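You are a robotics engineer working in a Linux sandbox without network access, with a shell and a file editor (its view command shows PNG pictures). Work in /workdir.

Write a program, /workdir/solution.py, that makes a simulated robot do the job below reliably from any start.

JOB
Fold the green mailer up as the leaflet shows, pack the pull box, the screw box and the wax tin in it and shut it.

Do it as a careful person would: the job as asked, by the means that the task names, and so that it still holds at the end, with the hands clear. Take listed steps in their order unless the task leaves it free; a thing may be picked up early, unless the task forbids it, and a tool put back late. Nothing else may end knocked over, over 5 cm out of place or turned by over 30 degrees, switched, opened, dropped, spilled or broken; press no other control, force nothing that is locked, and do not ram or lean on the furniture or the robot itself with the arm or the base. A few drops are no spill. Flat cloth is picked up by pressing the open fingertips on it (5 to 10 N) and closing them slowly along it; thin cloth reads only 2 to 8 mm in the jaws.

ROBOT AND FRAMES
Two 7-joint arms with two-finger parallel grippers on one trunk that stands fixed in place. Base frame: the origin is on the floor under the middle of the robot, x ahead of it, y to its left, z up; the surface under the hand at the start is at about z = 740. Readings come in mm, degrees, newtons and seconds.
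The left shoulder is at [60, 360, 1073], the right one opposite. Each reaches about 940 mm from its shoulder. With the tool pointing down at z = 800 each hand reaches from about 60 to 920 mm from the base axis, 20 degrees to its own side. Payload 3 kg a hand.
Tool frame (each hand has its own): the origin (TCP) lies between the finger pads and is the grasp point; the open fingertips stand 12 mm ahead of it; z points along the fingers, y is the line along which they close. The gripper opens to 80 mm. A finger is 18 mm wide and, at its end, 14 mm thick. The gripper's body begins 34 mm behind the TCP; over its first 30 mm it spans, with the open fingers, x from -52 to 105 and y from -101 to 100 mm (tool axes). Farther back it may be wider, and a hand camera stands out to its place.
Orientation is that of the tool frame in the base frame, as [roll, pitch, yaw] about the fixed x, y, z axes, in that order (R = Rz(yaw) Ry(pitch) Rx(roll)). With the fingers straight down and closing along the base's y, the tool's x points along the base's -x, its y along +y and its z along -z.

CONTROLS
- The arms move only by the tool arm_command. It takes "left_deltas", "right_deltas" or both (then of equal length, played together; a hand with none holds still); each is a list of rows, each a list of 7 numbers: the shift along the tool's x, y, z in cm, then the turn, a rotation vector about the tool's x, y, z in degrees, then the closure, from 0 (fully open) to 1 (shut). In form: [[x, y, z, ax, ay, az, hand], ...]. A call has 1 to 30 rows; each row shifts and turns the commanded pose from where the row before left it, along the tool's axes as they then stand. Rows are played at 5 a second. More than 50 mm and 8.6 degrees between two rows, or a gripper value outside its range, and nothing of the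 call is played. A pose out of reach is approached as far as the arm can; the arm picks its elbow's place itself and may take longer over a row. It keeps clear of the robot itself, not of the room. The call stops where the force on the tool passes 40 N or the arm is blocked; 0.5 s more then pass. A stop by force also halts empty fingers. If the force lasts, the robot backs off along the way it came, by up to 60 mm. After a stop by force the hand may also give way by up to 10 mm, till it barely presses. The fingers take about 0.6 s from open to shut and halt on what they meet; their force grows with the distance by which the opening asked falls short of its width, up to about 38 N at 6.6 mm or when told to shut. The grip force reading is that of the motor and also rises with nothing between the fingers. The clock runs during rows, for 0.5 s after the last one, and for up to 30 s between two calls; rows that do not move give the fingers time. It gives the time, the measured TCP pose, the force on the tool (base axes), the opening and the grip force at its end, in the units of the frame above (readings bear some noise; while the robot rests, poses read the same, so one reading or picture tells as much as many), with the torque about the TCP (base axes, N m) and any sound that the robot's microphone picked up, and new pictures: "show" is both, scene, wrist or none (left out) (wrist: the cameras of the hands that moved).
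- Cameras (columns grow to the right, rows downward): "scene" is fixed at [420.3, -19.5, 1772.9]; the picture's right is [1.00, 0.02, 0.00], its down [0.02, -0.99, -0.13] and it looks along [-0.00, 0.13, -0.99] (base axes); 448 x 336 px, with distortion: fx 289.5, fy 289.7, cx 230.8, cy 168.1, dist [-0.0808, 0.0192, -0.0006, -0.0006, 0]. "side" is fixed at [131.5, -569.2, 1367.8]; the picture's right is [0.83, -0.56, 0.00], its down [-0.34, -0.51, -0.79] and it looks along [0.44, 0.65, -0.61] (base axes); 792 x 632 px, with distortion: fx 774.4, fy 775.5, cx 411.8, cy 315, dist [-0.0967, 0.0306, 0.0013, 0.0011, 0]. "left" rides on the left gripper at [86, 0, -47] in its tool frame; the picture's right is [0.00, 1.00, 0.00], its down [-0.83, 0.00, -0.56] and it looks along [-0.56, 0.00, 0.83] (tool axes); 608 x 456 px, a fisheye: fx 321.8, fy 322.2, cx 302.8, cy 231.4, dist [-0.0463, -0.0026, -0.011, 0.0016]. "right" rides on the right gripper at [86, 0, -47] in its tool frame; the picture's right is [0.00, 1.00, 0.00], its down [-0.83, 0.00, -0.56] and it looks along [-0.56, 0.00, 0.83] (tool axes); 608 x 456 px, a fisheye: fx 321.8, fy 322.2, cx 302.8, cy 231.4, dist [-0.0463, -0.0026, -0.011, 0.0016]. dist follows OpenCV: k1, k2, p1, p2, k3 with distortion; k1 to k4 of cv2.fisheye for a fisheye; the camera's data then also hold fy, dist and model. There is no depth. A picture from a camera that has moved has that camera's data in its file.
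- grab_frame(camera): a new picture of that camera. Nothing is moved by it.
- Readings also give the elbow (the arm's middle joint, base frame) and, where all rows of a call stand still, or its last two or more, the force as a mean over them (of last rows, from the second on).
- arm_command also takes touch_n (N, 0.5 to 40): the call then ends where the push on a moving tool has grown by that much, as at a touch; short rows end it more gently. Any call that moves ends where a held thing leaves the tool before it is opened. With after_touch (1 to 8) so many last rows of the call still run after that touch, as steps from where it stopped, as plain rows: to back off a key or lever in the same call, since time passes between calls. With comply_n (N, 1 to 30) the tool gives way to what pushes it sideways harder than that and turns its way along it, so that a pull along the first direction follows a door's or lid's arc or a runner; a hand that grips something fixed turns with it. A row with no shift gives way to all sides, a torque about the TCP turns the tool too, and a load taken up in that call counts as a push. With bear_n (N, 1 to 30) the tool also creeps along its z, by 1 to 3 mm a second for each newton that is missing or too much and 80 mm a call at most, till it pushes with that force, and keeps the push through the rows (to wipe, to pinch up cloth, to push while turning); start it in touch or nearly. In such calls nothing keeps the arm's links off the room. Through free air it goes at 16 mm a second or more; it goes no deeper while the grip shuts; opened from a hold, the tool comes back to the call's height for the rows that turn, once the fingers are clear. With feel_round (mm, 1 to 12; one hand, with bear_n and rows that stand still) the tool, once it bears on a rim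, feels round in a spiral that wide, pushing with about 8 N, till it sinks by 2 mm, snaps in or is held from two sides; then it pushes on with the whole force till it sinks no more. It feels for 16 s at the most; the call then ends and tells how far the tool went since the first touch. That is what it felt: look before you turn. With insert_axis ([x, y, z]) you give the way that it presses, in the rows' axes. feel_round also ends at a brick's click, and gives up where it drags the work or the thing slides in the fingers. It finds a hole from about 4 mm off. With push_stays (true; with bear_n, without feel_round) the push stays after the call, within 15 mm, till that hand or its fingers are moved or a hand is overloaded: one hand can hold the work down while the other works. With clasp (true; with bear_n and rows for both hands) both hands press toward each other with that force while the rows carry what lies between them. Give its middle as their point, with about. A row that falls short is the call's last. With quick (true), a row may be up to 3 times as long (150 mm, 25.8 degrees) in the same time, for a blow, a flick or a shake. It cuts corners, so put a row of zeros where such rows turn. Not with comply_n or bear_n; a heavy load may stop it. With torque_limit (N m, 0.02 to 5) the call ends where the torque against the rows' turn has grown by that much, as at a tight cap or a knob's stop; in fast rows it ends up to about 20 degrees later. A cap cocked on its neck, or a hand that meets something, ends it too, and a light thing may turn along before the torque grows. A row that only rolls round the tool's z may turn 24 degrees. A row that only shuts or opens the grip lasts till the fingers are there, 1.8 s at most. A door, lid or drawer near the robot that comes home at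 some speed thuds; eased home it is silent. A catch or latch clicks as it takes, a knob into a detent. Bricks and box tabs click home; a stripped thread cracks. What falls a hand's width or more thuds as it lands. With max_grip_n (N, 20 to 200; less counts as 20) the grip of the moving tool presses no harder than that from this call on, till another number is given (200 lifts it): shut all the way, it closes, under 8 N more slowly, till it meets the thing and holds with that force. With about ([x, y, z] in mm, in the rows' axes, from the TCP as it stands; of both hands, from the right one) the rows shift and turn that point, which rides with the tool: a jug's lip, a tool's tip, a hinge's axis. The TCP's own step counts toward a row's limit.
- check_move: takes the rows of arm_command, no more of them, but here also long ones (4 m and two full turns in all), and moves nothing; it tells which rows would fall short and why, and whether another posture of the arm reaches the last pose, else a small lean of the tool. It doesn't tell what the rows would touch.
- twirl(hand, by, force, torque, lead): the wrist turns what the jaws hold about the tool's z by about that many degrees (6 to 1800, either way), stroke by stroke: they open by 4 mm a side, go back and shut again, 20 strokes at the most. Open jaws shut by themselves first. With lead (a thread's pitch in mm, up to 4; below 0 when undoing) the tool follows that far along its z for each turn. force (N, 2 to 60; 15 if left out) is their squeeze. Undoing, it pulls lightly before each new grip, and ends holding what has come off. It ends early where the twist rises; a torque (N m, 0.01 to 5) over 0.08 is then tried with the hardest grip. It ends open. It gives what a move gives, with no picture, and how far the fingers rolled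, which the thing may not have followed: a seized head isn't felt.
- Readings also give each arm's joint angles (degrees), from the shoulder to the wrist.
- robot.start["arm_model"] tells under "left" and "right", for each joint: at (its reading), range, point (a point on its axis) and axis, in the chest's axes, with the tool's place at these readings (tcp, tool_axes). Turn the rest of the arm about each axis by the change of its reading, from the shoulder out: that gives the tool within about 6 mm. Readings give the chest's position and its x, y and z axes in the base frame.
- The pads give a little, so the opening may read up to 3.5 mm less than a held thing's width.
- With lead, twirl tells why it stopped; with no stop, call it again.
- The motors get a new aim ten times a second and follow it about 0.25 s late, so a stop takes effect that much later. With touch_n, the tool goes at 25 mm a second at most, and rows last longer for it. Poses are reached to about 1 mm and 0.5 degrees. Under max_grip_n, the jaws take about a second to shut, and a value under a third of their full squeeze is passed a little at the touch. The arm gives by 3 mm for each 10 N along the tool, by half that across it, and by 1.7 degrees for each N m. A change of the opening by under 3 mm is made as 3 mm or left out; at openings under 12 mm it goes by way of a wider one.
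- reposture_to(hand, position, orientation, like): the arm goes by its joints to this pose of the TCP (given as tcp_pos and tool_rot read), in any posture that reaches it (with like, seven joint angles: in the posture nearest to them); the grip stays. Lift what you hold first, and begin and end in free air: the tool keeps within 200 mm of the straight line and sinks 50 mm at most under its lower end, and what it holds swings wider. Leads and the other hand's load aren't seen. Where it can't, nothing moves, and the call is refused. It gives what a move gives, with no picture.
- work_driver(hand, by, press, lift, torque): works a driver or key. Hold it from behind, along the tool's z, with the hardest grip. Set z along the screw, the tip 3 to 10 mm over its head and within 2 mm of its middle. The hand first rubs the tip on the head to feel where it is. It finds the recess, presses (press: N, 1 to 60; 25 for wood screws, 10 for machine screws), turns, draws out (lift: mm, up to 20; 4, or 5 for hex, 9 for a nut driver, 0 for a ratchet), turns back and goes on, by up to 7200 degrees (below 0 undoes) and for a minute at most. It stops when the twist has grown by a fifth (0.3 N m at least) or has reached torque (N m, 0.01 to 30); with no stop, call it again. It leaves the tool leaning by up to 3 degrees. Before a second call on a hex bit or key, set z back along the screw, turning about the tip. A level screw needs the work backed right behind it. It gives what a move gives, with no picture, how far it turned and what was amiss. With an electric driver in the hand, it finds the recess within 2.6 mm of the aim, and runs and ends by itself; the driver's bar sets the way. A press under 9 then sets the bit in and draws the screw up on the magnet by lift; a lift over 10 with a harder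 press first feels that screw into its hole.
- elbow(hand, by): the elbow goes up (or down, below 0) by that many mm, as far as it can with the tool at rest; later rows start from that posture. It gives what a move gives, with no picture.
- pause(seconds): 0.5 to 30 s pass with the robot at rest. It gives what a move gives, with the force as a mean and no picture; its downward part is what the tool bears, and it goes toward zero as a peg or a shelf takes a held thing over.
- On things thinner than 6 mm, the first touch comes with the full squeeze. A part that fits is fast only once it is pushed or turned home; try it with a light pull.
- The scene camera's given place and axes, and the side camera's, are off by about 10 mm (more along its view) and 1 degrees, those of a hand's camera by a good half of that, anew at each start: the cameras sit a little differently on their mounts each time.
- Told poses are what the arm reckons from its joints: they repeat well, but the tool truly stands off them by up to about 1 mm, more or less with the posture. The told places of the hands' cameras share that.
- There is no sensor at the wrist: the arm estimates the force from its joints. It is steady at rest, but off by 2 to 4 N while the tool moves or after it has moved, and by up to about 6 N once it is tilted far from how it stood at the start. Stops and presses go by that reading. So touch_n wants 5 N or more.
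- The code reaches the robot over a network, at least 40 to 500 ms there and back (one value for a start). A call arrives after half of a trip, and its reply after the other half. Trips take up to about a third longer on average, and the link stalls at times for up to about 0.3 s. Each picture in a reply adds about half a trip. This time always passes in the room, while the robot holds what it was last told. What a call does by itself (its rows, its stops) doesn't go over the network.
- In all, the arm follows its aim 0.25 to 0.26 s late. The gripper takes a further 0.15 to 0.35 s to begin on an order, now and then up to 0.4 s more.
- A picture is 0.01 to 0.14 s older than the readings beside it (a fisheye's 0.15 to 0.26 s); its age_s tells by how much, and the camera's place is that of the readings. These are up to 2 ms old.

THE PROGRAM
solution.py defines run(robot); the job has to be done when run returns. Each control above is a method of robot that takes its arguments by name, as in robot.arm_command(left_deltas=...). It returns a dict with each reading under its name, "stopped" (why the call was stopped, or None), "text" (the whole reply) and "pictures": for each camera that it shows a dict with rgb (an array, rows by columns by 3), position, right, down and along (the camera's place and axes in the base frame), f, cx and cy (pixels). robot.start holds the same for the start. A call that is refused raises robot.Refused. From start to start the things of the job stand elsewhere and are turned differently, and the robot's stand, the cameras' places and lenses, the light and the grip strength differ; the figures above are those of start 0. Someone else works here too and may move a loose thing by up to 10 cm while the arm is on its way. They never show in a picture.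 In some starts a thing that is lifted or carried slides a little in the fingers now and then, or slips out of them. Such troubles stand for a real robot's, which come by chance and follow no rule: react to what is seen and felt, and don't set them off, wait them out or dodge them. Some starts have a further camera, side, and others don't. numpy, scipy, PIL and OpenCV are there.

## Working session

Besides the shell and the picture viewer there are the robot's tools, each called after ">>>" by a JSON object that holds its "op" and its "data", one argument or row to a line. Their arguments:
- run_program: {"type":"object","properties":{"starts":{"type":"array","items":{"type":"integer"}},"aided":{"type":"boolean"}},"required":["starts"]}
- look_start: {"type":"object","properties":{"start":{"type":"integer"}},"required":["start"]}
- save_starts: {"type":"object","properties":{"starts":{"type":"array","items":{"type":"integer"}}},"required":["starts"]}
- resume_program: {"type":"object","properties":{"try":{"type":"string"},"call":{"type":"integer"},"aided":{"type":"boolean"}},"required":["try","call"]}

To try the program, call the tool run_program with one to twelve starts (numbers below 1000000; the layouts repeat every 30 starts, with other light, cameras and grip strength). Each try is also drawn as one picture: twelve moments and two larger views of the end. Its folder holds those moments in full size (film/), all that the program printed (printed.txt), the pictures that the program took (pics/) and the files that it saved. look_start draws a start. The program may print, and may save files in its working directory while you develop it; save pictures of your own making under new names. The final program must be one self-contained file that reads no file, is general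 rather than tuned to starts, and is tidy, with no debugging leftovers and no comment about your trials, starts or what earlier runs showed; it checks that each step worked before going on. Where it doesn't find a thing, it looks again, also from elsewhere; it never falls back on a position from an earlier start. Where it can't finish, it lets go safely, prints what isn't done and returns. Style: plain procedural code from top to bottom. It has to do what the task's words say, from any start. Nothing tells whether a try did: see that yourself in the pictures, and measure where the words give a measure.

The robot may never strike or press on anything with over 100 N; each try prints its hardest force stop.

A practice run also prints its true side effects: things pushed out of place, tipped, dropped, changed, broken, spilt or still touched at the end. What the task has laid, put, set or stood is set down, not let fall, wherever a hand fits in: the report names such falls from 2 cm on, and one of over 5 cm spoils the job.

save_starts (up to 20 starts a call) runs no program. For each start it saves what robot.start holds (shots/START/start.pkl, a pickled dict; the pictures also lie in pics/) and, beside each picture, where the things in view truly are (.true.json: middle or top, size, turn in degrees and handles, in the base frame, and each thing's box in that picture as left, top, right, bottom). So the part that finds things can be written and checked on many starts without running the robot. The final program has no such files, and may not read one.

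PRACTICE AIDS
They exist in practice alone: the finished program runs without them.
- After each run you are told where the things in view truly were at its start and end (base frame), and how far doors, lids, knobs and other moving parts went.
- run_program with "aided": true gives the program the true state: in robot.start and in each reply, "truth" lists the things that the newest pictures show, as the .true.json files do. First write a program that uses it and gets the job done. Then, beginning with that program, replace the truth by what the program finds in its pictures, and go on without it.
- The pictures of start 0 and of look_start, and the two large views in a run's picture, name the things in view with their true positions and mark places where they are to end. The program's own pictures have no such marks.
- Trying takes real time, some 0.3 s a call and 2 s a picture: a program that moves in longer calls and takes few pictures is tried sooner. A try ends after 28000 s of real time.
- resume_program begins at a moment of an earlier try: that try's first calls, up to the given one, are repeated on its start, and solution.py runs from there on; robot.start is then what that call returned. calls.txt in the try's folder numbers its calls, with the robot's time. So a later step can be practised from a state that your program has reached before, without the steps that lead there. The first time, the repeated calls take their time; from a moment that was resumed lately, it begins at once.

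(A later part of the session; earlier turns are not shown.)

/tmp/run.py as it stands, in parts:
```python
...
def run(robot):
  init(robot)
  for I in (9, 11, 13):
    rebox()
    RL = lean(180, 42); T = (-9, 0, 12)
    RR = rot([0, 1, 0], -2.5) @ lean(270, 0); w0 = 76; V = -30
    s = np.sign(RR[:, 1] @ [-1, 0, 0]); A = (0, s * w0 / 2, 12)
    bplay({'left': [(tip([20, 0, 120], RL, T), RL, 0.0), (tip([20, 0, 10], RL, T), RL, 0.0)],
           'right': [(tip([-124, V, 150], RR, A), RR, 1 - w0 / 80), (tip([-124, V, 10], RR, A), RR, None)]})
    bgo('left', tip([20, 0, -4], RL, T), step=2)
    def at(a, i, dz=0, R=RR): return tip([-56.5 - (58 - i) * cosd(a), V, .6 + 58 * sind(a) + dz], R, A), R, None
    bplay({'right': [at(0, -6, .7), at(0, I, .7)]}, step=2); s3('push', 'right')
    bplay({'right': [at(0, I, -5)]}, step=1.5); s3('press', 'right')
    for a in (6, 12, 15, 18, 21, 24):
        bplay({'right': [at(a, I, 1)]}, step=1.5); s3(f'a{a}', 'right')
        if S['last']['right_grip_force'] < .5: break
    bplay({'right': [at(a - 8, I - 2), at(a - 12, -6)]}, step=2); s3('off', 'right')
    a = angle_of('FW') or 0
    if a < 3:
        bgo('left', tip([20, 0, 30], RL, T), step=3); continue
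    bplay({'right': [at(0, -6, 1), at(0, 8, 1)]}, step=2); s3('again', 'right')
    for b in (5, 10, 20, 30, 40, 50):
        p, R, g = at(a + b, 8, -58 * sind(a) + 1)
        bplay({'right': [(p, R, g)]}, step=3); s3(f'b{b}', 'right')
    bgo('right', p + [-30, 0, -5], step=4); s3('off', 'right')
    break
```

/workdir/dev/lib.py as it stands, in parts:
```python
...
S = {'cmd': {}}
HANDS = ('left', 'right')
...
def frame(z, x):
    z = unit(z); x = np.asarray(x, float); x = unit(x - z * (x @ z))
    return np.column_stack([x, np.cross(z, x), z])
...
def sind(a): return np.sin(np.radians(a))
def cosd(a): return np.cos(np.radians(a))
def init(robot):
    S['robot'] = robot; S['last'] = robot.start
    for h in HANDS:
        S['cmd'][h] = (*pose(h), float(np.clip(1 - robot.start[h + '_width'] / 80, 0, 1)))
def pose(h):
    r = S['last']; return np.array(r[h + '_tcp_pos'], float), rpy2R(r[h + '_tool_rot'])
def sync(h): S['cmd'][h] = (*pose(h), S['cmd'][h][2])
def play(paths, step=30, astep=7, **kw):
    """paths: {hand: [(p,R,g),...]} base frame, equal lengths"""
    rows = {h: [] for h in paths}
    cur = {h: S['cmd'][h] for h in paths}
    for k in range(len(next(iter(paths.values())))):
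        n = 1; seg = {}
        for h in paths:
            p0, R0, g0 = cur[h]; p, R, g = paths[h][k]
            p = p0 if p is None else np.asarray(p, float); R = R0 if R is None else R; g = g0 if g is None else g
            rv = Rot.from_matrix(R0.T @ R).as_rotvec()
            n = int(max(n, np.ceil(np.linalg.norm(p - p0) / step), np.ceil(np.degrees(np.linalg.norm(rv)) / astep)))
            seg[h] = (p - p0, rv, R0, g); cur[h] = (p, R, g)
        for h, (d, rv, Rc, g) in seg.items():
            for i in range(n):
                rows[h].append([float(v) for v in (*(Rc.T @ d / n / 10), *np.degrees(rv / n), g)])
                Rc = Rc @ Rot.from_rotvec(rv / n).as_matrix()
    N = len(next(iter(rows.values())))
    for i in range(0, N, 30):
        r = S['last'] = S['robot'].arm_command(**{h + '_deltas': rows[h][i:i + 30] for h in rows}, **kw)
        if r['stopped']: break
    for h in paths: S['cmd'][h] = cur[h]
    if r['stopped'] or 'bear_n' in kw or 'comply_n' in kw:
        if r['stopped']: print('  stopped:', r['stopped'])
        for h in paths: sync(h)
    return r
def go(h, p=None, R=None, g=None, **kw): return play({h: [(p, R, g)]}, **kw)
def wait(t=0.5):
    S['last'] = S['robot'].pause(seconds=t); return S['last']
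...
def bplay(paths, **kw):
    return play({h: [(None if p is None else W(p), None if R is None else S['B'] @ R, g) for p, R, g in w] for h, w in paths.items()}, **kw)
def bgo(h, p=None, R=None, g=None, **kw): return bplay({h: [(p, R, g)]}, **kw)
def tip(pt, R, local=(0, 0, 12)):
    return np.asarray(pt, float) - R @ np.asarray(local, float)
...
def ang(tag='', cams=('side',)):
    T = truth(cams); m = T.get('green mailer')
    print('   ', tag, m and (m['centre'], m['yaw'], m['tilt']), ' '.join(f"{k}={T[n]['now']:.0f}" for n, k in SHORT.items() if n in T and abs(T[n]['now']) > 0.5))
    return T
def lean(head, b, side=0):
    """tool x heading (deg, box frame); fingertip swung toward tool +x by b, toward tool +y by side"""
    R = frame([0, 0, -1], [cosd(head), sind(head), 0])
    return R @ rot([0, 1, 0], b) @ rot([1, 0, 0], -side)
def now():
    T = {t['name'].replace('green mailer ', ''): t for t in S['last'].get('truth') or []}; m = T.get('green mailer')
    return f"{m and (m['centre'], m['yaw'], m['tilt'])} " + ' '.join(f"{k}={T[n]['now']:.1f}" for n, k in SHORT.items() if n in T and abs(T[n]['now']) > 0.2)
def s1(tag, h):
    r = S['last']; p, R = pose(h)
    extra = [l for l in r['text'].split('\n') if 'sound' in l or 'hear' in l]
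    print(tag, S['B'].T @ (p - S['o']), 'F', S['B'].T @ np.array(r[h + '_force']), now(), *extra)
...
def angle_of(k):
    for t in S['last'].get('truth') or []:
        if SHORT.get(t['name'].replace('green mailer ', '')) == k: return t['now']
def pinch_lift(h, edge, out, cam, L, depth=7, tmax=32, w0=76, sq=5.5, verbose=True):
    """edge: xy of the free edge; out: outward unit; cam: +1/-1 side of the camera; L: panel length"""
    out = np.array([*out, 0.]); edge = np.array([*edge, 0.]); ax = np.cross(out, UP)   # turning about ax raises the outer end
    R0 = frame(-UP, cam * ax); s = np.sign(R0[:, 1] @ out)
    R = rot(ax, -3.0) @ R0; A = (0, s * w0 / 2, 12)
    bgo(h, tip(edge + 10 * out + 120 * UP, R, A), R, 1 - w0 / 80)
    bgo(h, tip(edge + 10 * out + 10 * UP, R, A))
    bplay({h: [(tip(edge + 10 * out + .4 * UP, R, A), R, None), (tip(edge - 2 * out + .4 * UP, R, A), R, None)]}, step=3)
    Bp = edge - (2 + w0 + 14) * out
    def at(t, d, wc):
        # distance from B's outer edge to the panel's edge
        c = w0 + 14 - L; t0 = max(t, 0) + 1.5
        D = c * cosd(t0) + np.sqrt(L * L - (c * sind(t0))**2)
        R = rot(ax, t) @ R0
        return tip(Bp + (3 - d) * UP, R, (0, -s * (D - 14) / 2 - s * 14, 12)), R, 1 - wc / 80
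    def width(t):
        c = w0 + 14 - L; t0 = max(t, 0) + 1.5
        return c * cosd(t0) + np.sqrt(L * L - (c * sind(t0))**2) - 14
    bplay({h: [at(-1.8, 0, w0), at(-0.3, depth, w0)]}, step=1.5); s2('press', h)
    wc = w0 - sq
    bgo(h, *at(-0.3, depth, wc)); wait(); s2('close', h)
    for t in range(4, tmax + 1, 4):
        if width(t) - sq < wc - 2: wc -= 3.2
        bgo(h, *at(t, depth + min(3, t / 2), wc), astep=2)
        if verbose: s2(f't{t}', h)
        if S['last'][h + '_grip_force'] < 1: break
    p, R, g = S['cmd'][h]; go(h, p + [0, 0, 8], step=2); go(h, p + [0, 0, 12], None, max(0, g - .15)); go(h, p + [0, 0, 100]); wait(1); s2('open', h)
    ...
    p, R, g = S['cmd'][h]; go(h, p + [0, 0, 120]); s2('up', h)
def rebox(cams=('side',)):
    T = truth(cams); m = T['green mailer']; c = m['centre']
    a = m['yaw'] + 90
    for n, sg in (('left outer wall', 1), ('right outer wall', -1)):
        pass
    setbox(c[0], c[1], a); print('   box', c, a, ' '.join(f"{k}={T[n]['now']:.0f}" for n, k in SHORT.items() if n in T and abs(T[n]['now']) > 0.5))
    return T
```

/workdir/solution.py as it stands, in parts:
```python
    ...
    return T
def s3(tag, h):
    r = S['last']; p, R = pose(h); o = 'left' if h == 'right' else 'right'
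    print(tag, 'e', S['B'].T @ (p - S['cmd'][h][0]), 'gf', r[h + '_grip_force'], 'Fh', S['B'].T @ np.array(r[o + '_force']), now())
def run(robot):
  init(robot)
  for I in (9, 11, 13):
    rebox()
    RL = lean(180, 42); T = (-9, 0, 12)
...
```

View /workdir/runs/017_start2/film.png

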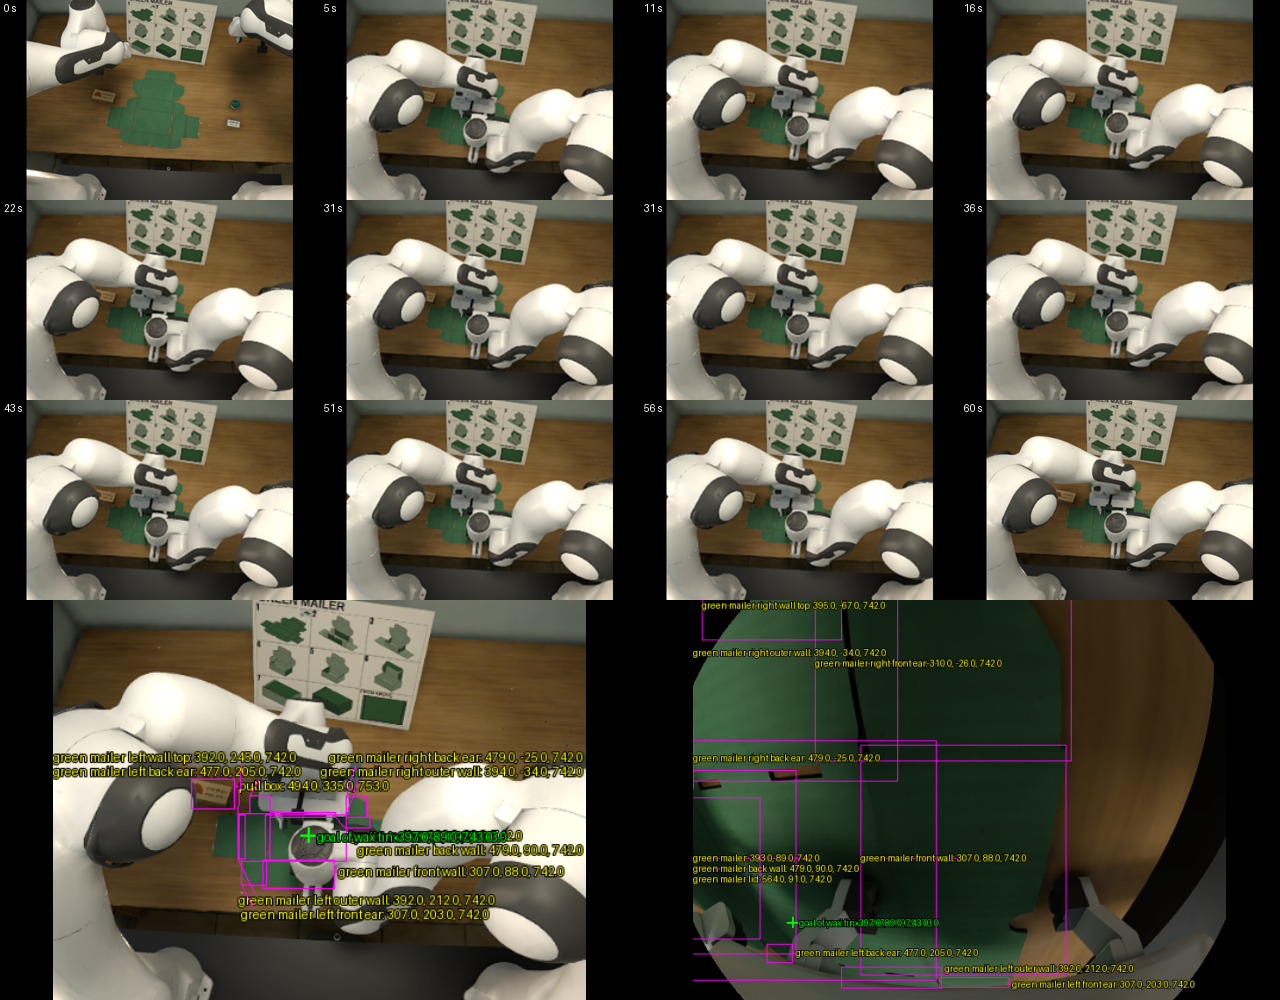

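```bash
cd /workdir; sed -i 's/\[20, 0, /[22, 20, /g; s/V = -30/V = -28/; s/for I in (9, 11, 13)/for I in (10, 12, 14)/' /tmp/run.py; cat dev/lib.py /tmp/run.py > solution.py
```

```text
(no output)
```

>>> {"op": "run_program", "data": {
  "starts": [2],
  "aided": true
}}

```text
start 2: the program ran to its end; ended at 60 s after 24 calls; force stops 1, the hardest at 40 N; side effects: none; picture: runs/018_start2/film.png
truly, at the start (base frame, mm): green mailer middle [380.0, 88.0, 741.0], turned -95.0 degrees; pull box middle [494.0, 335.0, 753.0], turned -100.0 degrees; green mailer inside top [384.0, 88.0, 743.0], turned -95.0 degrees; screw box middle [386.0, -291.0, 748.0], turned -98.0 degrees; wax tin middle [480.0, -307.0, 749.0], turned -96.0 degrees; green mailer left lid wing middle [560.0, 176.0, 741.0], turned to 0.0 degrees (shut 90.0, open 0.0); green mailer left back ear middle [474.0, 195.0, 741.0], turned to 0.0 degrees (shut 90.0, open 0.0); green mailer left inner wall middle [396.0, 276.0, 741.0], turned to 0.0 degrees (shut 90.0, open 0.0); green mailer left wall top middle [394.0, 244.0, 741.0], turned to 0.0 degrees (shut 90.0, open 0.0); green mailer left outer wall middle [391.0, 211.0, 741.0], turned to -0.0 degrees (shut 90.0, open 0.0); green mailer lid middle [550.0, 73.0, 741.0], turned to -0.0 degrees (shut 90.0, open 0.0); green mailer back wall middle [466.0, 81.0, 741.0], turned to -0.0 degrees (shut 90.0, open 0.0); green mailer tuck flap middle [630.0, 66.0, 741.0], turned to -0.0 degrees (shut 90.0, open 0.0); green mailer left front ear middle [306.0, 210.0, 741.0], turned to -0.0 degrees (shut 90.0, open 0.0); green mailer right lid wing middle [541.0, -30.0, 741.0], turned to 0.0 degrees (shut 90.0, open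 0.0); mailer leaflet middle [824.0, 32.0, 873.0], turned -97.0 degrees
truly, at the end (base frame, mm): green mailer middle [414.0, 88.0, 742.0], turned -90.0 degrees; pull box middle [498.0, 336.0, 753.0], turned -97.0 degrees; green mailer inside top [418.0, 88.0, 743.0], turned -90.0 degrees; screw box middle [386.0, -291.0, 748.0], turned -98.0 degrees; wax tin middle [480.0, -307.0, 749.0], turned -96.0 degrees; green mailer front wall middle [329.0, 88.0, 742.0], turned to 0.0 degrees (shut 90.0, open 0.0); green mailer back wall middle [501.0, 87.0, 742.0], turned to -0.0 degrees (shut 90.0, open 0.0); green mailer right front ear middle [329.0, -27.0, 742.0], turned to 0.0 degrees (shut 90.0, open 0.0); green mailer left outer wall middle [415.0, 211.0, 742.0], turned to 0.0 degrees (shut 90.0, open 0.0); green mailer left back ear middle [500.0, 202.0, 742.0], turned to 0.0 degrees (shut 90.0, open 0.0); green mailer right outer wall middle [414.0, -35.0, 742.0], turned to 0.0 degrees (shut 90.0, open 0.0); green mailer left front ear middle [330.0, 203.0, 742.0], turned to 0.0 degrees (shut 90.0, open 0.0); green mailer left wall top middle [415.0, 243.0, 742.0], turned to -0.0 degrees (shut 90.0, open 0.0); green mailer right back ear middle [498.0, -28.0, 742.0], turned to 0.0 degrees (shut 90.0, open 0.0); green mailer right wall top middle [413.0, -68.0, 742.0], turned to -0.0 degrees (shut 90.0, open 0.0); green mailer lid middle [585.0, 87.0, 741.0], turned to 0.0 degrees (shut 90.0, open 0.0)
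truly, parts that move: green mailer left lid wing turns from 90 (shut) to 0 (open) degrees: 0 at the start, 0 to 0 on the way, 0 at the end; green mailer left back ear turns from 90 (shut) to 0 (open) degrees: 0 at the start, 0 to 0 on the way, 0 at the end; green mailer left inner wall turns from 90 (shut) to 0 (open) degrees: 0 at the start, 0 to 0 on the way, 0 at the end; green mailer left wall top turns from 90 (shut) to 0 (open) degrees: 0 at the start, 0 to 0 on the way, -0 at the end; green mailer left outer wall turns from 90 (shut) to 0 (open) degrees: -0 at the start, -0 to 0.2 on the way, 0 at the end; green mailer lid turns from 90 (shut) to 0 (open) degrees: -0 at the start, -0 to -0 on the way, 0 at the end; green mailer back wall turns from 90 (shut) to 0 (open) degrees: -0 at the start, -0 to -0 on the way, -0 at the end; green mailer tuck flap turns from 90 (shut) to 0 (open) degrees: -0 at the start, -0 to -0 on the way, -0 at the end
   box [380.0, 88.0, 741.0] -5.0 
  stopped: stopped in row 12 (left hand): the force on the tool passed its limit at 40 N (the readings are from after the stop); the commanded pose is now the measured one
push e [0. 0. 0.] gf 0.1 Fh [0.4 1.  0.1] ([383.0, 88.0, 741.0], -95.0, 0) 
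press e [-4.5  0.5  4.5] gf 2.7 Fh [ 0.   0.8 -0.5] ([385.0, 88.0, 741.0], -95.0, 0) 
a6 e [-0.3 -0.2 -0.7] gf 0.0 Fh [ 0.1  0.7 -0.4] ([390.0, 87.0, 741.0], -94.0, 0) 
off e [6.5 0.5 5.7] gf 0.0 Fh [0.  0.8 0. ] ([390.0, 87.0, 741.0], -94.0, 0) 
   box [389.0, 87.0, 742.0] -4.0 
push e [ 0.7  0.  -0.4] gf 0.1 Fh [-0.9  1.   3.1] ([402.0, 87.0, 742.0], -93.0, 0) 
press e [0.6 0.  4.6] gf 0.1 Fh [-0.3  1.   2.1] ([402.0, 87.0, 741.0], -93.0, 0) 
a6 e [-0.4 -0.4 -0.9] gf 0.1 Fh [-0.4  1.   2.1] ([402.0, 87.0, 741.0], -93.0, 0) 
off e [7.3 0.3 5.7] gf 0.0 Fh [-0.4  0.9  2.4] ([401.0, 88.0, 741.0], -93.0, 0) 
   box [401.0, 88.0, 742.0] -3.0 
push e [-0.5 -0.3 -1.1] gf 1.9 Fh [-0.3  1.4  2.4] ([414.0, 88.0, 742.0], -91.0, 0) 
press e [-0.5 -0.3  4.4] gf 1.5 Fh [-0.2  1.4  2.4] ([414.0, 88.0, 741.0], -91.0, 0) 
a6 e [ 0.3 -0.9 -2.3] gf 0.0 Fh [-0.3  1.4  2.4] ([416.0, 88.0, 742.0], -90.0, 0) 
off e [8.2 0.7 5.8] gf 0.0 Fh [-0.3  1.4  2.4] ([414.0, 88.0, 741.0], -90.0, 0)
```

```bash
cd /workdir; python - <<'EOF'
import re
s=open('dev/lib.py').read()
s=s[:s.index('def pinch_lift')]+s[s.index('def rebox'):]
s=s.replace("""        for h in paths: sync(h)
    return r""","""        for h in (HANDS if r['stopped'] else paths): sync(h)
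    return r""")
s+='''
def s3(tag, h):
    r = S['last']; p, R = pose(h); o = 'left' if h == 'right' else 'right'
    extra = [l for l in r['text'].split('\\n') if 'sound' in l or 'hear' in l]
    print(tag, 'e', S['B'].T @ (p - S['cmd'][h][0]), 'w', r[h + '_width'], r[h + '_grip_force'], 'Fo', S['B'].T @ np.array(r[o + '_force']), now(), *extra)
'''
open('dev/lib.py','w').write(s)
EOF
cat > /tmp/run.py <<'EOF'
def run(robot):
    init(robot); rebox()
    H, L, sv = 'left', 'right', -1
    RH = lean(180, 42); T = (-9, 0, 12); V = 35 * sv
    def RW(a): return frame([cosd(a), 0, -sind(a)], [0, sv, 0])
    s = np.sign(RW(90)[:, 1] @ [-1, 0, 0]); w0 = 76; A = (0, s * w0 / 2, 12); RR = RW(87.5)
    bplay({H: [(tip([78, V, 120], RH, T), RH, 0.1), (tip([78, V, 10], RH, T), RH, None)],
           L: [(tip([-124, V, 150], RR, A), RR, 1 - w0 / 80), (tip([-124, V, 10], RR, A), RR, None)]})
    bgo(H, tip([78, V, -2], RH, T), step=1.5); s1('hold', H)
    I = 5.5
    def at(a, i, dz=0):
        r = 171 - i
        return tip([56.5 - r * cosd(a), V, .6 + r * sind(a) + 6 * min(a / 12, 1) * cosd(a) + dz], RR, A) + [6 * min(a / 12, 1) * sind(a), 0, 0], RR, None
    bplay({L: [at(0, -6, .7), at(0, I, .7)]}, step=2); s3('push', L)
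    bplay({L: [at(0, I, -3)]}, step=1.5); s3('press', L)
    for a in (4, 10, 16, 22, 30):
        bplay({L: [at(a - 3, I), at(a, I)]}, step=3); s3(f'a{a}', L)
        if S['last'][L + '_grip_force'] < .5: break
    bplay({L: [at(24, I - 1), at(16, 2), at(14, -25)]}, step=4); s3('off', L)
    a = angle_of('BW') or 0
    if a < 8: return
    w1 = 40; A1 = (0, s * w1 / 2, 0)
    def fork(a, r=171, ra=45): return tip([56.5 - r * cosd(a), V, 1.5 + r * sind(a)], RW(ra), A1), RW(ra), 1 - w1 / 80
    bplay({L: [fork(a - 3, 200), fork(a - 3, 168)]}, step=15); s3('under', L)
    bplay({L: [fork(b, 168, max(45, b)) for b in range(20, 51, 5)]}, step=15); s3('fork', L)
    def grip(a, r=159, g=None): return np.array([56.5 - r * cosd(a), V, 1.5 + r * sind(a)]), RW(a), g
    bplay({L: [grip(55), grip(55, g=1.)]}, step=10); wait(); s3('grip', L)
    bplay({H: [(tip([78, V, 15], RH, T), RH, None)]}, step=3)
    bplay({H: [(tip([150, V, 15], RH, T), RH, None), (tip([150, V, 8], RH, T), RH, None)]}); bgo(H, tip([150, V, -1.5], RH, T), step=1.5)
    bplay({L: [grip(b, 158.5) for b in range(60, 91, 5)]}, step=15); s3('90', L)
    bplay({L: [grip(b, 158.5) for b in (95, 99, 103)]}, step=15); s3('103', L)
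    bplay({L: [grip(b, 158.5) for b in (98, 94, 90)]}, step=15); s3('90', L)
    bplay({H: [(tip([150, V, 15], RH, T), RH, None)]}, step=3)
    bplay({H: [(tip([200, 60, 120], RH, T), RH, None), ([100, 300, 300], lean(180, 0), None)]}); s3('free', L)
    def fold(b, a, dz=0):
        # base slope b, wall slope a
        hinge = np.array([-56.5, V, 1.5 + 113 * sind(b) + dz])
        return hinge + 46 * np.array([-cosd(a), 0, sind(a)]), RW(a), None
    bplay({L: [grip(b, 160) for b in range(85, 54, -5)]}, step=15); s3('55', L)
    bplay({L: [fold(b, 55) for b in range(50, -1, -5)]}, step=15); s3('flat', L)
    for amax in (90, 103):
        bplay({L: [fold(0, amax, -1)]}, step=5, astep=3); s3(f'F{amax}', L); print(S['B'].T @ np.array(S['last'][L + '_torque']) * 10, S['B'].T @ np.array(S['last'][L + '_force']))
    bplay({L: [fold(0, 90, -.5)]}, step=5, astep=3); s3('F90', L); print(S['B'].T @ np.array(S['last'][L + '_torque']) * 10)
    bgo(L, g=.6); wait(); s3('open', L); bgo(L, [-80, V, 200]); ang()
EOF
cat dev/lib.py /tmp/run.py > solution.py
```

```text
(no output)
```

>>> {"op": "run_program", "data": {
  "starts": [2],
  "aided": true
}}

```text
start 2: the program ran to its end; ended at 26 s after 11 calls; force stops 0; side effects: mailer back is still touched; picture: runs/019_start2/film.png
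truly, at the start (base frame, mm): green mailer middle [380.0, 88.0, 741.0], turned -95.0 degrees; pull box middle [494.0, 335.0, 753.0], turned -100.0 degrees; green mailer inside top [384.0, 88.0, 743.0], turned -95.0 degrees; screw box middle [386.0, -291.0, 748.0], turned -98.0 degrees; wax tin middle [480.0, -307.0, 749.0], turned -96.0 degrees; green mailer left lid wing middle [560.0, 176.0, 741.0], turned to 0.0 degrees (shut 90.0, open 0.0); green mailer left back ear middle [474.0, 195.0, 741.0], turned to 0.0 degrees (shut 90.0, open 0.0); green mailer left inner wall middle [396.0, 276.0, 741.0], turned to 0.0 degrees (shut 90.0, open 0.0); green mailer left wall top middle [394.0, 244.0, 741.0], turned to 0.0 degrees (shut 90.0, open 0.0); green mailer left outer wall middle [391.0, 211.0, 741.0], turned to -0.0 degrees (shut 90.0, open 0.0); green mailer lid middle [550.0, 73.0, 741.0], turned to -0.0 degrees (shut 90.0, open 0.0); green mailer back wall middle [466.0, 81.0, 741.0], turned to -0.0 degrees (shut 90.0, open 0.0); green mailer tuck flap middle [630.0, 66.0, 741.0], turned to -0.0 degrees (shut 90.0, open 0.0); green mailer left front ear middle [306.0, 210.0, 741.0], turned to -0.0 degrees (shut 90.0, open 0.0); green mailer right lid wing middle [541.0, -30.0, 741.0], turned to 0.0 degrees (shut 90.0, open 0.0); mailer leaflet middle [824.0, 32.0, 873.0], turned -97.0 degrees
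truly, at the end (base frame, mm): green mailer middle [383.0, 88.0, 747.0], turned -95.0 degrees; pull box middle [494.0, 335.0, 753.0], turned -100.0 degrees; green mailer inside top [387.0, 87.0, 748.0], turned -95.0 degrees; screw box middle [386.0, -291.0, 748.0], turned -98.0 degrees; wax tin middle [480.0, -307.0, 749.0], turned -96.0 degrees; green mailer back wall middle [469.0, 80.0, 741.0], turned to 6.0 degrees (shut 90.0, open 0.0); green mailer front wall middle [298.0, 95.0, 757.0], turned to 0.9 degrees (shut 90.0, open 0.0); green mailer right back ear middle [457.0, -34.0, 741.0], turned to 0.1 degrees (shut 90.0, open 0.0); green mailer right front ear middle [289.0, -19.0, 757.0], turned to 0.0 degrees (shut 90.0, open 0.0); green mailer lid middle [553.0, 73.0, 742.0], turned to 0.3 degrees (shut 90.0, open 0.0); green mailer right lid wing middle [544.0, -31.0, 742.0], turned to 0.1 degrees (shut 90.0, open 0.0); green mailer right outer wall middle [372.0, -35.0, 748.0], turned to 1.2 degrees (shut 90.0, open 0.0); green mailer right wall top middle [369.0, -68.0, 749.0], turned to -0.0 degrees (shut 90.0, open 0.0); green mailer left back ear middle [477.0, 195.0, 742.0], turned to 0.0 degrees (shut 90.0, open 0.0); green mailer left front ear middle [309.0, 209.0, 757.0], turned to 0.0 degrees (shut 90.0, open 0.0); green mailer left lid wing middle [563.0, 176.0, 742.0], turned to 0.0 degrees (shut 90.0, open 0.0)
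truly, parts that move: green mailer left lid wing turns from 90 (shut) to 0 (open) degrees: 0 at the start, 0 to 0 on the way, 0 at the end; green mailer left back ear turns from 90 (shut) to 0 (open) degrees: 0 at the start, 0 to 0 on the way, 0 at the end; green mailer left inner wall turns from 90 (shut) to 0 (open) degrees: 0 at the start, 0 to 0 on the way, 0 at the end; green mailer left wall top turns from 90 (shut) to 0 (open) degrees: 0 at the start, 0 to 0 on the way, 0 at the end; green mailer left outer wall turns from 90 (shut) to 0 (open) degrees: -0 at the start, -0 to -0 on the way, -0 at the end; green mailer lid turns from 90 (shut) to 0 (open) degrees: -0 at the start, -0 to 0.3 on the way, 0.3 at the end; green mailer back wall turns from 90 (shut) to 0 (open) degrees: -0 at the start, -0 to 27.6 on the way, 6 at the end; green mailer tuck flap turns from 90 (shut) to 0 (open) degrees: -0 at the start, -0 to -0 on the way, -0 at the end
   box [380.0, 88.0, 741.0] -5.0 
hold [ 80.1 -35.2  17.8] F [-4.6  3.8 17.8] ([380.0, 88.0, 742.0], -95.0, 0) 
push e [-3.5  0.4 -0.1] w 76.9 3.2 Fo [-1.   2.7 15.4] ([382.0, 88.0, 742.0], -95.0, 0) 
press e [-3.5  0.2  2.8] w 77.0 3.4 Fo [-0.7  2.5 14.7] ([382.0, 88.0, 742.0], -95.0, 0) 
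a4 e [-3.1  0.1 -1.1] w 76.9 3.0 Fo [ 0.2  2.5 14.8] ([382.0, 88.0, 745.0], -95.0, 4) FW=0.7 BW=3.8 Row=0.3
a10 e [-3.2  0.  -0.7] w 76.9 2.4 Fo [ 0.4  2.3 14.5] ([383.0, 88.0, 751.0], -95.0, 10) FW=3.4 BW=9.7 Row=0.8
a16 e [-3.4  0.1 -1. ] w 77.0 3.0 Fo [ 1.   2.1 14.3] ([385.0, 88.0, 756.0], -95.0, 15) FW=6.1 BW=14.7 Row=0.8
a22 e [-3.5 -0.1 -1. ] w 77.0 3.4 Fo [ 1.4  2.  14.4] ([386.0, 87.0, 762.0], -95.0, 20) FW=6.4 BW=20.2 LID=0.3 Row=0.8
a30 e [-4.   0.1 -0.9] w 77.1 4.2 Fo [ 1.8  2.1 14.2] ([390.0, 87.0, 768.0], -95.0, 28) FW=7.0 BW=27.6 LID=0.3 Row=0.9
off e [-0.7 -0.4 -0.7] w 76.0 0.1 Fo [ 1.2  1.9 13.9] ([383.0, 88.0, 747.0], -95.0, 6) FW=0.9 BW=6.0 LID=0.3 Row=1.2
```

```bash
cd /workdir; python - <<'EOF'
s=open('/tmp/run.py').read()
s=s.replace("for a in (4, 10, 16, 22, 30):\n        bplay({L: [at(a - 3, I), at(a, I)]}, step=3)","for a in (10, 20, 30, 42):\n        bplay({L: [at(b, I - b / 15) for b in range(a - 9, a + 1, 3)]}, step=4)")
s=s.replace("bplay({L: [at(24, I - 1), at(16, 2), at(14, -25)]}, step=4); s3('off', L)","bplay({L: [at(38, 2), at(34, 1)]}, step=4); s3('34', L); bplay({L: [at(30, 1)]}, step=4); s3('30', L); bplay({L: [at(28, -25)]}, step=4); s3('off', L); wait(5); s3('later', L)")
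open('/tmp/run.py','w').write(s)
EOF
cat dev/lib.py /tmp/run.py > solution.py
```

```text
(no output)
```

>>> {"op": "run_program", "data": {
  "starts": [2],
  "aided": true
}}

```text
start 2: the program ran to its end; ended at 31 s after 12 calls; force stops 0; side effects: mailer back is still touched; picture: runs/020_start2/film.png
truly, at the start (base frame, mm): green mailer middle [380.0, 88.0, 741.0], turned -95.0 degrees; pull box middle [494.0, 335.0, 753.0], turned -100.0 degrees; green mailer inside top [384.0, 88.0, 743.0], turned -95.0 degrees; screw box middle [386.0, -291.0, 748.0], turned -98.0 degrees; wax tin middle [480.0, -307.0, 749.0], turned -96.0 degrees; green mailer left lid wing middle [560.0, 176.0, 741.0], turned to 0.0 degrees (shut 90.0, open 0.0); green mailer left back ear middle [474.0, 195.0, 741.0], turned to 0.0 degrees (shut 90.0, open 0.0); green mailer left inner wall middle [396.0, 276.0, 741.0], turned to 0.0 degrees (shut 90.0, open 0.0); green mailer left wall top middle [394.0, 244.0, 741.0], turned to 0.0 degrees (shut 90.0, open 0.0); green mailer left outer wall middle [391.0, 211.0, 741.0], turned to -0.0 degrees (shut 90.0, open 0.0); green mailer lid middle [550.0, 73.0, 741.0], turned to -0.0 degrees (shut 90.0, open 0.0); green mailer back wall middle [466.0, 81.0, 741.0], turned to -0.0 degrees (shut 90.0, open 0.0); green mailer tuck flap middle [630.0, 66.0, 741.0], turned to -0.0 degrees (shut 90.0, open 0.0); green mailer left front ear middle [306.0, 210.0, 741.0], turned to -0.0 degrees (shut 90.0, open 0.0); green mailer right lid wing middle [541.0, -30.0, 741.0], turned to 0.0 degrees (shut 90.0, open 0.0); mailer leaflet middle [824.0, 32.0, 873.0], turned -97.0 degrees
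truly, at the end (base frame, mm): green mailer middle [382.0, 88.0, 744.0], turned -95.0 degrees; pull box middle [494.0, 335.0, 753.0], turned -100.0 degrees; green mailer inside top [386.0, 88.0, 745.0], turned -95.0 degrees; screw box middle [386.0, -291.0, 748.0], turned -98.0 degrees; wax tin middle [480.0, -307.0, 749.0], turned -96.0 degrees; green mailer back wall middle [468.0, 80.0, 741.0], turned to 2.7 degrees (shut 90.0, open 0.0); green mailer right back ear middle [456.0, -34.0, 742.0], turned to 0.1 degrees (shut 90.0, open 0.0); green mailer lid middle [552.0, 73.0, 742.0], turned to 0.2 degrees (shut 90.0, open 0.0); green mailer front wall middle [297.0, 96.0, 748.0], turned to 0.2 degrees (shut 90.0, open 0.0); green mailer right lid wing middle [543.0, -31.0, 742.0], turned to 0.1 degrees (shut 90.0, open 0.0); green mailer right outer wall middle [371.0, -35.0, 744.0], turned to 0.2 degrees (shut 90.0, open 0.0); green mailer right front ear middle [287.0, -19.0, 748.0], turned to 0.0 degrees (shut 90.0, open 0.0); green mailer right wall top middle [368.0, -67.0, 744.0], turned to -0.0 degrees (shut 90.0, open 0.0); green mailer left back ear middle [477.0, 195.0, 742.0], turned to 0.0 degrees (shut 90.0, open 0.0); green mailer left lid wing middle [562.0, 176.0, 742.0], turned to 0.0 degrees (shut 90.0, open 0.0); green mailer right inner wall middle [365.0, -99.0, 744.0], turned to -0.0 degrees (shut 90.0, open 0.0)
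truly, parts that move: green mailer left lid wing turns from 90 (shut) to 0 (open) degrees: 0 at the start, 0 to 0 on the way, 0 at the end; green mailer left back ear turns from 90 (shut) to 0 (open) degrees: 0 at the start, 0 to 0 on the way, 0 at the end; green mailer left inner wall turns from 90 (shut) to 0 (open) degrees: 0 at the start, 0 to 0 on the way, 0 at the end; green mailer left wall top turns from 90 (shut) to 0 (open) degrees: 0 at the start, 0 to 0 on the way, 0 at the end; green mailer left outer wall turns from 90 (shut) to 0 (open) degrees: -0 at the start, -0 to -0 on the way, -0 at the end; green mailer lid turns from 90 (shut) to 0 (open) degrees: -0 at the start, -0 to 0.3 on the way, 0.2 at the end; green mailer back wall turns from 90 (shut) to 0 (open) degrees: -0 at the start, -0 to 18.9 on the way, 2.7 at the end; green mailer tuck flap turns from 90 (shut) to 0 (open) degrees: -0 at the start, -0 to -0 on the way, -0 at the end
   box [380.0, 88.0, 741.0] -5.0 
hold [ 80.3 -34.6  17.8] F [-4.3  3.5 17.8] ([380.0, 88.0, 742.0], -95.0, 0) 
push e [-3.8 -0.1 -0.6] w 77.0 3.6 Fo [ 0.2  1.1 14.6] ([382.0, 88.0, 742.0], -95.0, 0) 
press e [-3.5  0.1  2.6] w 77.0 3.5 Fo [ 0.3  1.3 14.5] ([382.0, 88.0, 742.0], -95.0, 0) 
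a10 e [-2.8  0.  -0.8] w 76.9 3.0 Fo [ 1.   0.5 14.2] ([383.0, 88.0, 751.0], -95.0, 10) FW=3.5 BW=9.8 Row=0.9
a20 e [-2.4  0.2 -0.2] w 76.9 2.3 Fo [ 2.7  0.5 13.4] ([386.0, 88.0, 760.0], -95.0, 19) FW=6.0 BW=18.9 LID=0.3 Row=0.9
a30 e [ 0.3 -0.1  0.4] w 76.0 0.0 Fo [ 2.7  0.3 13.3] ([382.0, 88.0, 744.0], -95.0, 3) BW=2.7
34 e [-0.1 -0.5  0.4] w 76.0 0.1 Fo [ 2.9  0.7 13.1] ([382.0, 88.0, 744.0], -95.0, 3) BW=2.7
30 e [-0.4  0.4  0.1] w 76.0 0.0 Fo [ 2.8  0.4 13. ] ([382.0, 88.0, 744.0], -95.0, 3) BW=2.7
off e [-0.4 -0.3  0. ] w 76.0 0.0 Fo [ 2.9  0.5 12.8] ([382.0, 88.0, 744.0], -95.0, 3) BW=2.7
later e [-0.4 -0.3  0. ] w 76.0 0.1 Fo [ 2.6  0.4 13.2] ([382.0, 88.0, 744.0], -95.0, 3) BW=2.7
```

```bash
cd /workdir; python - <<'EOF'
s=open('/tmp/run.py').read()
s=s.replace("at(b, I - b / 15)","at(b, I - b / 60)").replace("I = 5.5","I = 6.3")
s=s.replace("bplay({L: [at(38, 2), at(34, 1)]}, step=4); s3('34', L); bplay({L: [at(30, 1)]}, step=4); s3('30', L); bplay({L: [at(28, -25)]}, step=4); s3('off', L); wait(5); s3('later', L)",
"wait(10); s3('dwell', L); bplay({L: [at(38, 4), at(34, 3)]}, step=4); s3('34', L); bplay({L: [at(30, 3)]}, step=4); s3('30', L); bplay({L: [at(30, -25)]}, step=4); s3('off', L); wait(10); s3('later', L)")
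open('/tmp/run.py','w').write(s)
EOF
cat dev/lib.py /tmp/run.py > solution.py
```

```text
(no output)
```

>>> {"op": "run_program", "data": {
  "starts": [2],
  "aided": true
}}

```text
start 2: the program ran to its end; ended at 89 s after 35 calls; force stops 0; side effects: none; picture: runs/021_start2/film.png
truly, at the start (base frame, mm): green mailer middle [380.0, 88.0, 741.0], turned -95.0 degrees; pull box middle [494.0, 335.0, 753.0], turned -100.0 degrees; green mailer inside top [384.0, 88.0, 743.0], turned -95.0 degrees; screw box middle [386.0, -291.0, 748.0], turned -98.0 degrees; wax tin middle [480.0, -307.0, 749.0], turned -96.0 degrees; green mailer left lid wing middle [560.0, 176.0, 741.0], turned to 0.0 degrees (shut 90.0, open 0.0); green mailer left back ear middle [474.0, 195.0, 741.0], turned to 0.0 degrees (shut 90.0, open 0.0); green mailer left inner wall middle [396.0, 276.0, 741.0], turned to 0.0 degrees (shut 90.0, open 0.0); green mailer left wall top middle [394.0, 244.0, 741.0], turned to 0.0 degrees (shut 90.0, open 0.0); green mailer left outer wall middle [391.0, 211.0, 741.0], turned to -0.0 degrees (shut 90.0, open 0.0); green mailer lid middle [550.0, 73.0, 741.0], turned to -0.0 degrees (shut 90.0, open 0.0); green mailer back wall middle [466.0, 81.0, 741.0], turned to -0.0 degrees (shut 90.0, open 0.0); green mailer tuck flap middle [630.0, 66.0, 741.0], turned to -0.0 degrees (shut 90.0, open 0.0); green mailer left front ear middle [306.0, 210.0, 741.0], turned to -0.0 degrees (shut 90.0, open 0.0); green mailer right lid wing middle [541.0, -30.0, 741.0], turned to 0.0 degrees (shut 90.0, open 0.0); mailer leaflet middle [824.0, 32.0, 873.0], turned -97.0 degrees
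truly, at the end (base frame, mm): green mailer middle [387.0, 87.0, 772.0], turned -95.0 degrees; pull box middle [500.0, 335.0, 753.0], turned -94.0 degrees; green mailer inside top [391.0, 86.0, 771.0], turned -95.0 degrees; screw box middle [386.0, -291.0, 748.0], turned -98.0 degrees; wax tin middle [480.0, -307.0, 749.0], turned -96.0 degrees; green mailer front wall middle [329.0, 92.0, 830.0], turned to 38.1 degrees (shut 90.0, open 0.0); green mailer right front ear middle [320.0, -23.0, 829.0], turned to 0.0 degrees (shut 90.0, open 0.0); green mailer left front ear middle [340.0, 206.0, 829.0], turned to -0.0 degrees (shut 90.0, open 0.0); green mailer right outer wall middle [376.0, -36.0, 772.0], turned to 0.8 degrees (shut 90.0, open 0.0); green mailer right wall top middle [374.0, -69.0, 773.0], turned to -0.0 degrees (shut 90.0, open 0.0); green mailer right inner wall middle [371.0, -101.0, 773.0], turned to -0.0 degrees (shut 90.0, open 0.0); green mailer left outer wall middle [398.0, 209.0, 772.0], turned to 0.1 degrees (shut 90.0, open 0.0); green mailer left wall top middle [401.0, 242.0, 772.0], turned to -0.2 degrees (shut 90.0, open 0.0); green mailer left inner wall middle [403.0, 274.0, 772.0], turned to -0.0 degrees (shut 90.0, open 0.0); green mailer back wall middle [464.0, 80.0, 742.0], turned to 32.0 degrees (shut 90.0, open 0.0); green mailer right back ear middle [452.0, -34.0, 742.0], turned to 0.1 degrees (shut 90.0, open 0.0)
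truly, parts that move: green mailer left lid wing turns from 90 (shut) to 0 (open) degrees: 0 at the start, 0 to 0.1 on the way, 0.1 at the end; green mailer left back ear turns from 90 (shut) to 0 (open) degrees: 0 at the start, 0 to 0.1 on the way, 0.1 at the end; green mailer left inner wall turns from 90 (shut) to 0 (open) degrees: 0 at the start, 0 to 0 on the way, -0 at the end; green mailer left wall top turns from 90 (shut) to 0 (open) degrees: 0 at the start, -0.2 to 0 on the way, -0.2 at the end; green mailer left outer wall turns from 90 (shut) to 0 (open) degrees: -0 at the start, -0.3 to 0.1 on the way, 0.1 at the end; green mailer lid turns from 90 (shut) to 0 (open) degrees: -0 at the start, -0 to 4.2 on the way, 0.3 at the end; green mailer back wall turns from 90 (shut) to 0 (open) degrees: -0 at the start, -0 to 77.5 on the way, 32 at the end; green mailer tuck flap turns from 90 (shut) to 0 (open) degrees: -0 at the start, -0 to -0 on the way, 0 at the end
 0.1  0.1] w 77.0 3.1 Fo [ 4.2  1.1 11.6] ([391.0, 87.0, 769.0], -95.0, 28) FW=6.9 BW=28.0 LID=0.3 Row=1.0
a42 e [-3.4  0.4  0.8] w 77.1 3.9 Fo [ 4.9  1.  11.4] ([397.0, 87.0, 778.0], -95.0, 40) FW=6.9 BW=39.7 LID=0.4 Row=1.6
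dwell e [-3.   0.4  1.2] w 77.0 3.5 Fo [ 4.9  1.  11.3] ([397.0, 87.0, 778.0], -95.0, 40) FW=6.9 BW=39.9 LID=0.4 Row=1.6
34 e [-0.7 -0.2 -0.2] w 76.0 0.1 Fo [ 2.6  0.7 12. ] ([385.0, 88.0, 757.0], -95.0, 15) FW=0.8 BW=15.4 LID=0.4 Row=1.6
30 e [-0.1 -0.2  0.3] w 76.0 0.0 Fo [ 2.5  0.7 12.6] ([385.0, 88.0, 755.0], -95.0, 14) FW=0.8 BW=13.5 LID=0.4 Row=1.7
off e [-0.   0.   0.4] w 76.0 0.0 Fo [ 2.9  0.9 11.5] ([385.0, 88.0, 755.0], -95.0, 14) FW=0.8 BW=13.5 LID=0.4 Row=1.7
later e [-0.   0.1  0.4] w 76.0 0.0 Fo [ 2.5  0.9 12.1] ([385.0, 88.0, 755.0], -95.0, 14) FW=0.8 BW=13.5 LID=0.4 Row=1.7
under e [-0.2  0.1 -0.2] w 40.0 0.0 Fo [ 2.1  1.4 12.3] ([385.0, 88.0, 755.0], -95.0, 14) FW=0.8 BW=13.5 LID=0.3 Row=1.7
fork e [-0.5  0.4  0.4] w 40.2 0.9 Fo [ 2.5  1.3 12.9] ([402.0, 86.0, 784.0], -95.0, 48) FW=3.3 BW=48.2 LID=0.4 Row=2.0
grip e [-3.8  0.6  4.2] w 2.5 33.1 Fo [ 3.5  0.7 11.5] ([406.0, 86.0, 787.0], -95.0, 53) FW=2.3 BW=52.8 LID=0.4 Row=2.1
90 e [-12.3   0.2   5.3] w 2.5 32.8 Fo [-2.1  3.5 11.4] ([440.0, 83.0, 797.0], -95.0, 78) FW=8.0 BW=77.5 Row=0.9 Rwg=0.3
103 e [-48.    0.2   9.4] w 2.5 33.4 Fo [-2.   3.6 11.5] ([440.0, 83.0, 797.0], -95.0, 78) FW=8.0 BW=77.5 Row=0.9 Rwg=0.3
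90 e [-48.    0.5  -4.8] w 2.5 32.8 Fo [-1.7  3.1 10.8] ([428.0, 84.0, 793.0], -95.0, 65) FW=6.9 BW=64.8 LID=0.4 Row=0.9 Rwg=0.3
free e [-47.3   0.3  -5.8] w 2.5 33.0 Fo [ 1.1  1.5 -1.2] ([431.0, 83.0, 792.0], -95.0, 63) FW=8.4 BW=63.1 Low=-0.3 Row=0.9
55 e [-34.9  -0.1 -32.5] w 2.5 32.9 Fo [0.1 1.3 0.2] ([398.0, 86.0, 775.0], -95.0, 35) FW=2.0 BW=35.0 Row=0.9
flat e [-20.5  -0.1   6. ] w 2.7 33.0 Fo [-0.8  1.8  0.5] ([377.0, 87.0, 748.0], -95.0, 6) FW=28.7 BW=32.9 Row=0.9
F90 e [-23.5   0.5  13.4] w 2.7 32.8 Fo [-0.8  1.8  0.5] ([374.0, 88.0, 745.0], -95.0, 4) FW=66.3 BW=32.5 Row=0.9
[-1.   0.  -0.9] [2.7 0.4 1.1]
F103 e [-23.6  -0.   16.6] w 2.7 32.8 Fo [-0.9  1.8  0.4] ([372.0, 88.0, 745.0], -95.0, 4) FW=80.3 BW=32.5 Row=0.9
[-1.2 -2.2 -1.8] [0.1 1.4 1.2]
F90 e [-22.8   0.1  13.2] w 2.7 33.2 Fo [-0.6  1.8  0.3] ([374.0, 88.0, 745.0], -95.0, 4) FW=67.7 BW=32.4 Row=0.8
[-0.2 -0.6 -0.4]
open e [-22.7   0.1  13.2] w 31.6 0.1 Fo [-0.7  1.7  0.4] ([382.0, 87.0, 759.0], -95.0, 18) FW=39.2 BW=32.0 Row=0.8
     ([387.0, 87.0, 772.0], -95.0, 32) FW=38 BW=32 Row=1
```

```bash
cd /workdir; ls runs/021_start2; cut -c1-220 runs/021_start2/calls.txt | head -40; head -8 runs/021_start2/printed.txt
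```

```text
calls.txt
film
film.png
pics
printed.txt
solution.py
1 0.1 s grab_frame
2 5.3 s arm_command
3 7.5 s arm_command
4 10.6 s arm_command
5 11.8 s arm_command
6 14.7 s arm_command
7 17.4 s arm_command
8 20.0 s arm_command
9 23.1 s arm_command
10 33.7 s pause
11 35.5 s arm_command
12 36.8 s arm_command
13 39.1 s arm_command
14 49.7 s pause
15 52.4 s arm_command
16 54.6 s arm_command
17 56.4 s arm_command
18 57.5 s pause
19 59.4 s arm_command
20 60.8 s arm_command
21 62.9 s arm_command
22 64.9 s arm_command
23 65.8 s arm_command
24 67.2 s arm_command
25 69.0 s arm_command
26 73.3 s arm_command
27 75.4 s arm_command
28 78.0 s arm_command
29 81.1 s arm_command
30 82.9 s arm_command
31 84.8 s arm_command
32 86.0 s arm_command
33 87.2 s pause
34 89.0 s arm_command
35 89.2 s grab_frame
   box [380.0, 88.0, 741.0] -5.0 
hold [ 80.2 -35.2  17.8] F [-5.5  3.1 17.9] ([380.0, 88.0, 742.0], -95.0, 0) 
push e [-3.3  0.  -0.1] w 77.1 4.2 Fo [ 1.9  1.4 11.8] ([383.0, 88.0, 742.0], -95.0, 0) 
press e [-3.2  0.1  2.6] w 77.3 4.1 Fo [ 2.1  1.5 11.8] ([383.0, 88.0, 742.0], -95.0, 0) 
a10 e [-2.9  0.2 -0.7] w 77.0 3.5 Fo [ 3.3  1.2 11.6] ([384.0, 88.0, 751.0], -95.0, 10) FW=3.6 BW=9.6 Row=0.7
a20 e [-3.   0.1 -0. ] w 77.0 3.5 Fo [ 3.7  1.1 11.6] ([387.0, 87.0, 760.0], -95.0, 19) FW=6.6 BW=18.6 LID=0.3 Row=0.7
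a30 e [-3.1  0.1  0.1] w 77.0 3.1 Fo [ 4.2  1.1 11.6] ([391.0, 87.0, 769.0], -95.0, 28) FW=6.9 BW=28.0 LID=0.3 Row=1.0
a42 e [-3.4  0.4  0.8] w 77.1 3.9 Fo [ 4.9  1.  11.4] ([397.0, 87.0, 778.0], -95.0, 40) FW=6.9 BW=39.7 LID=0.4 Row=1.6
```

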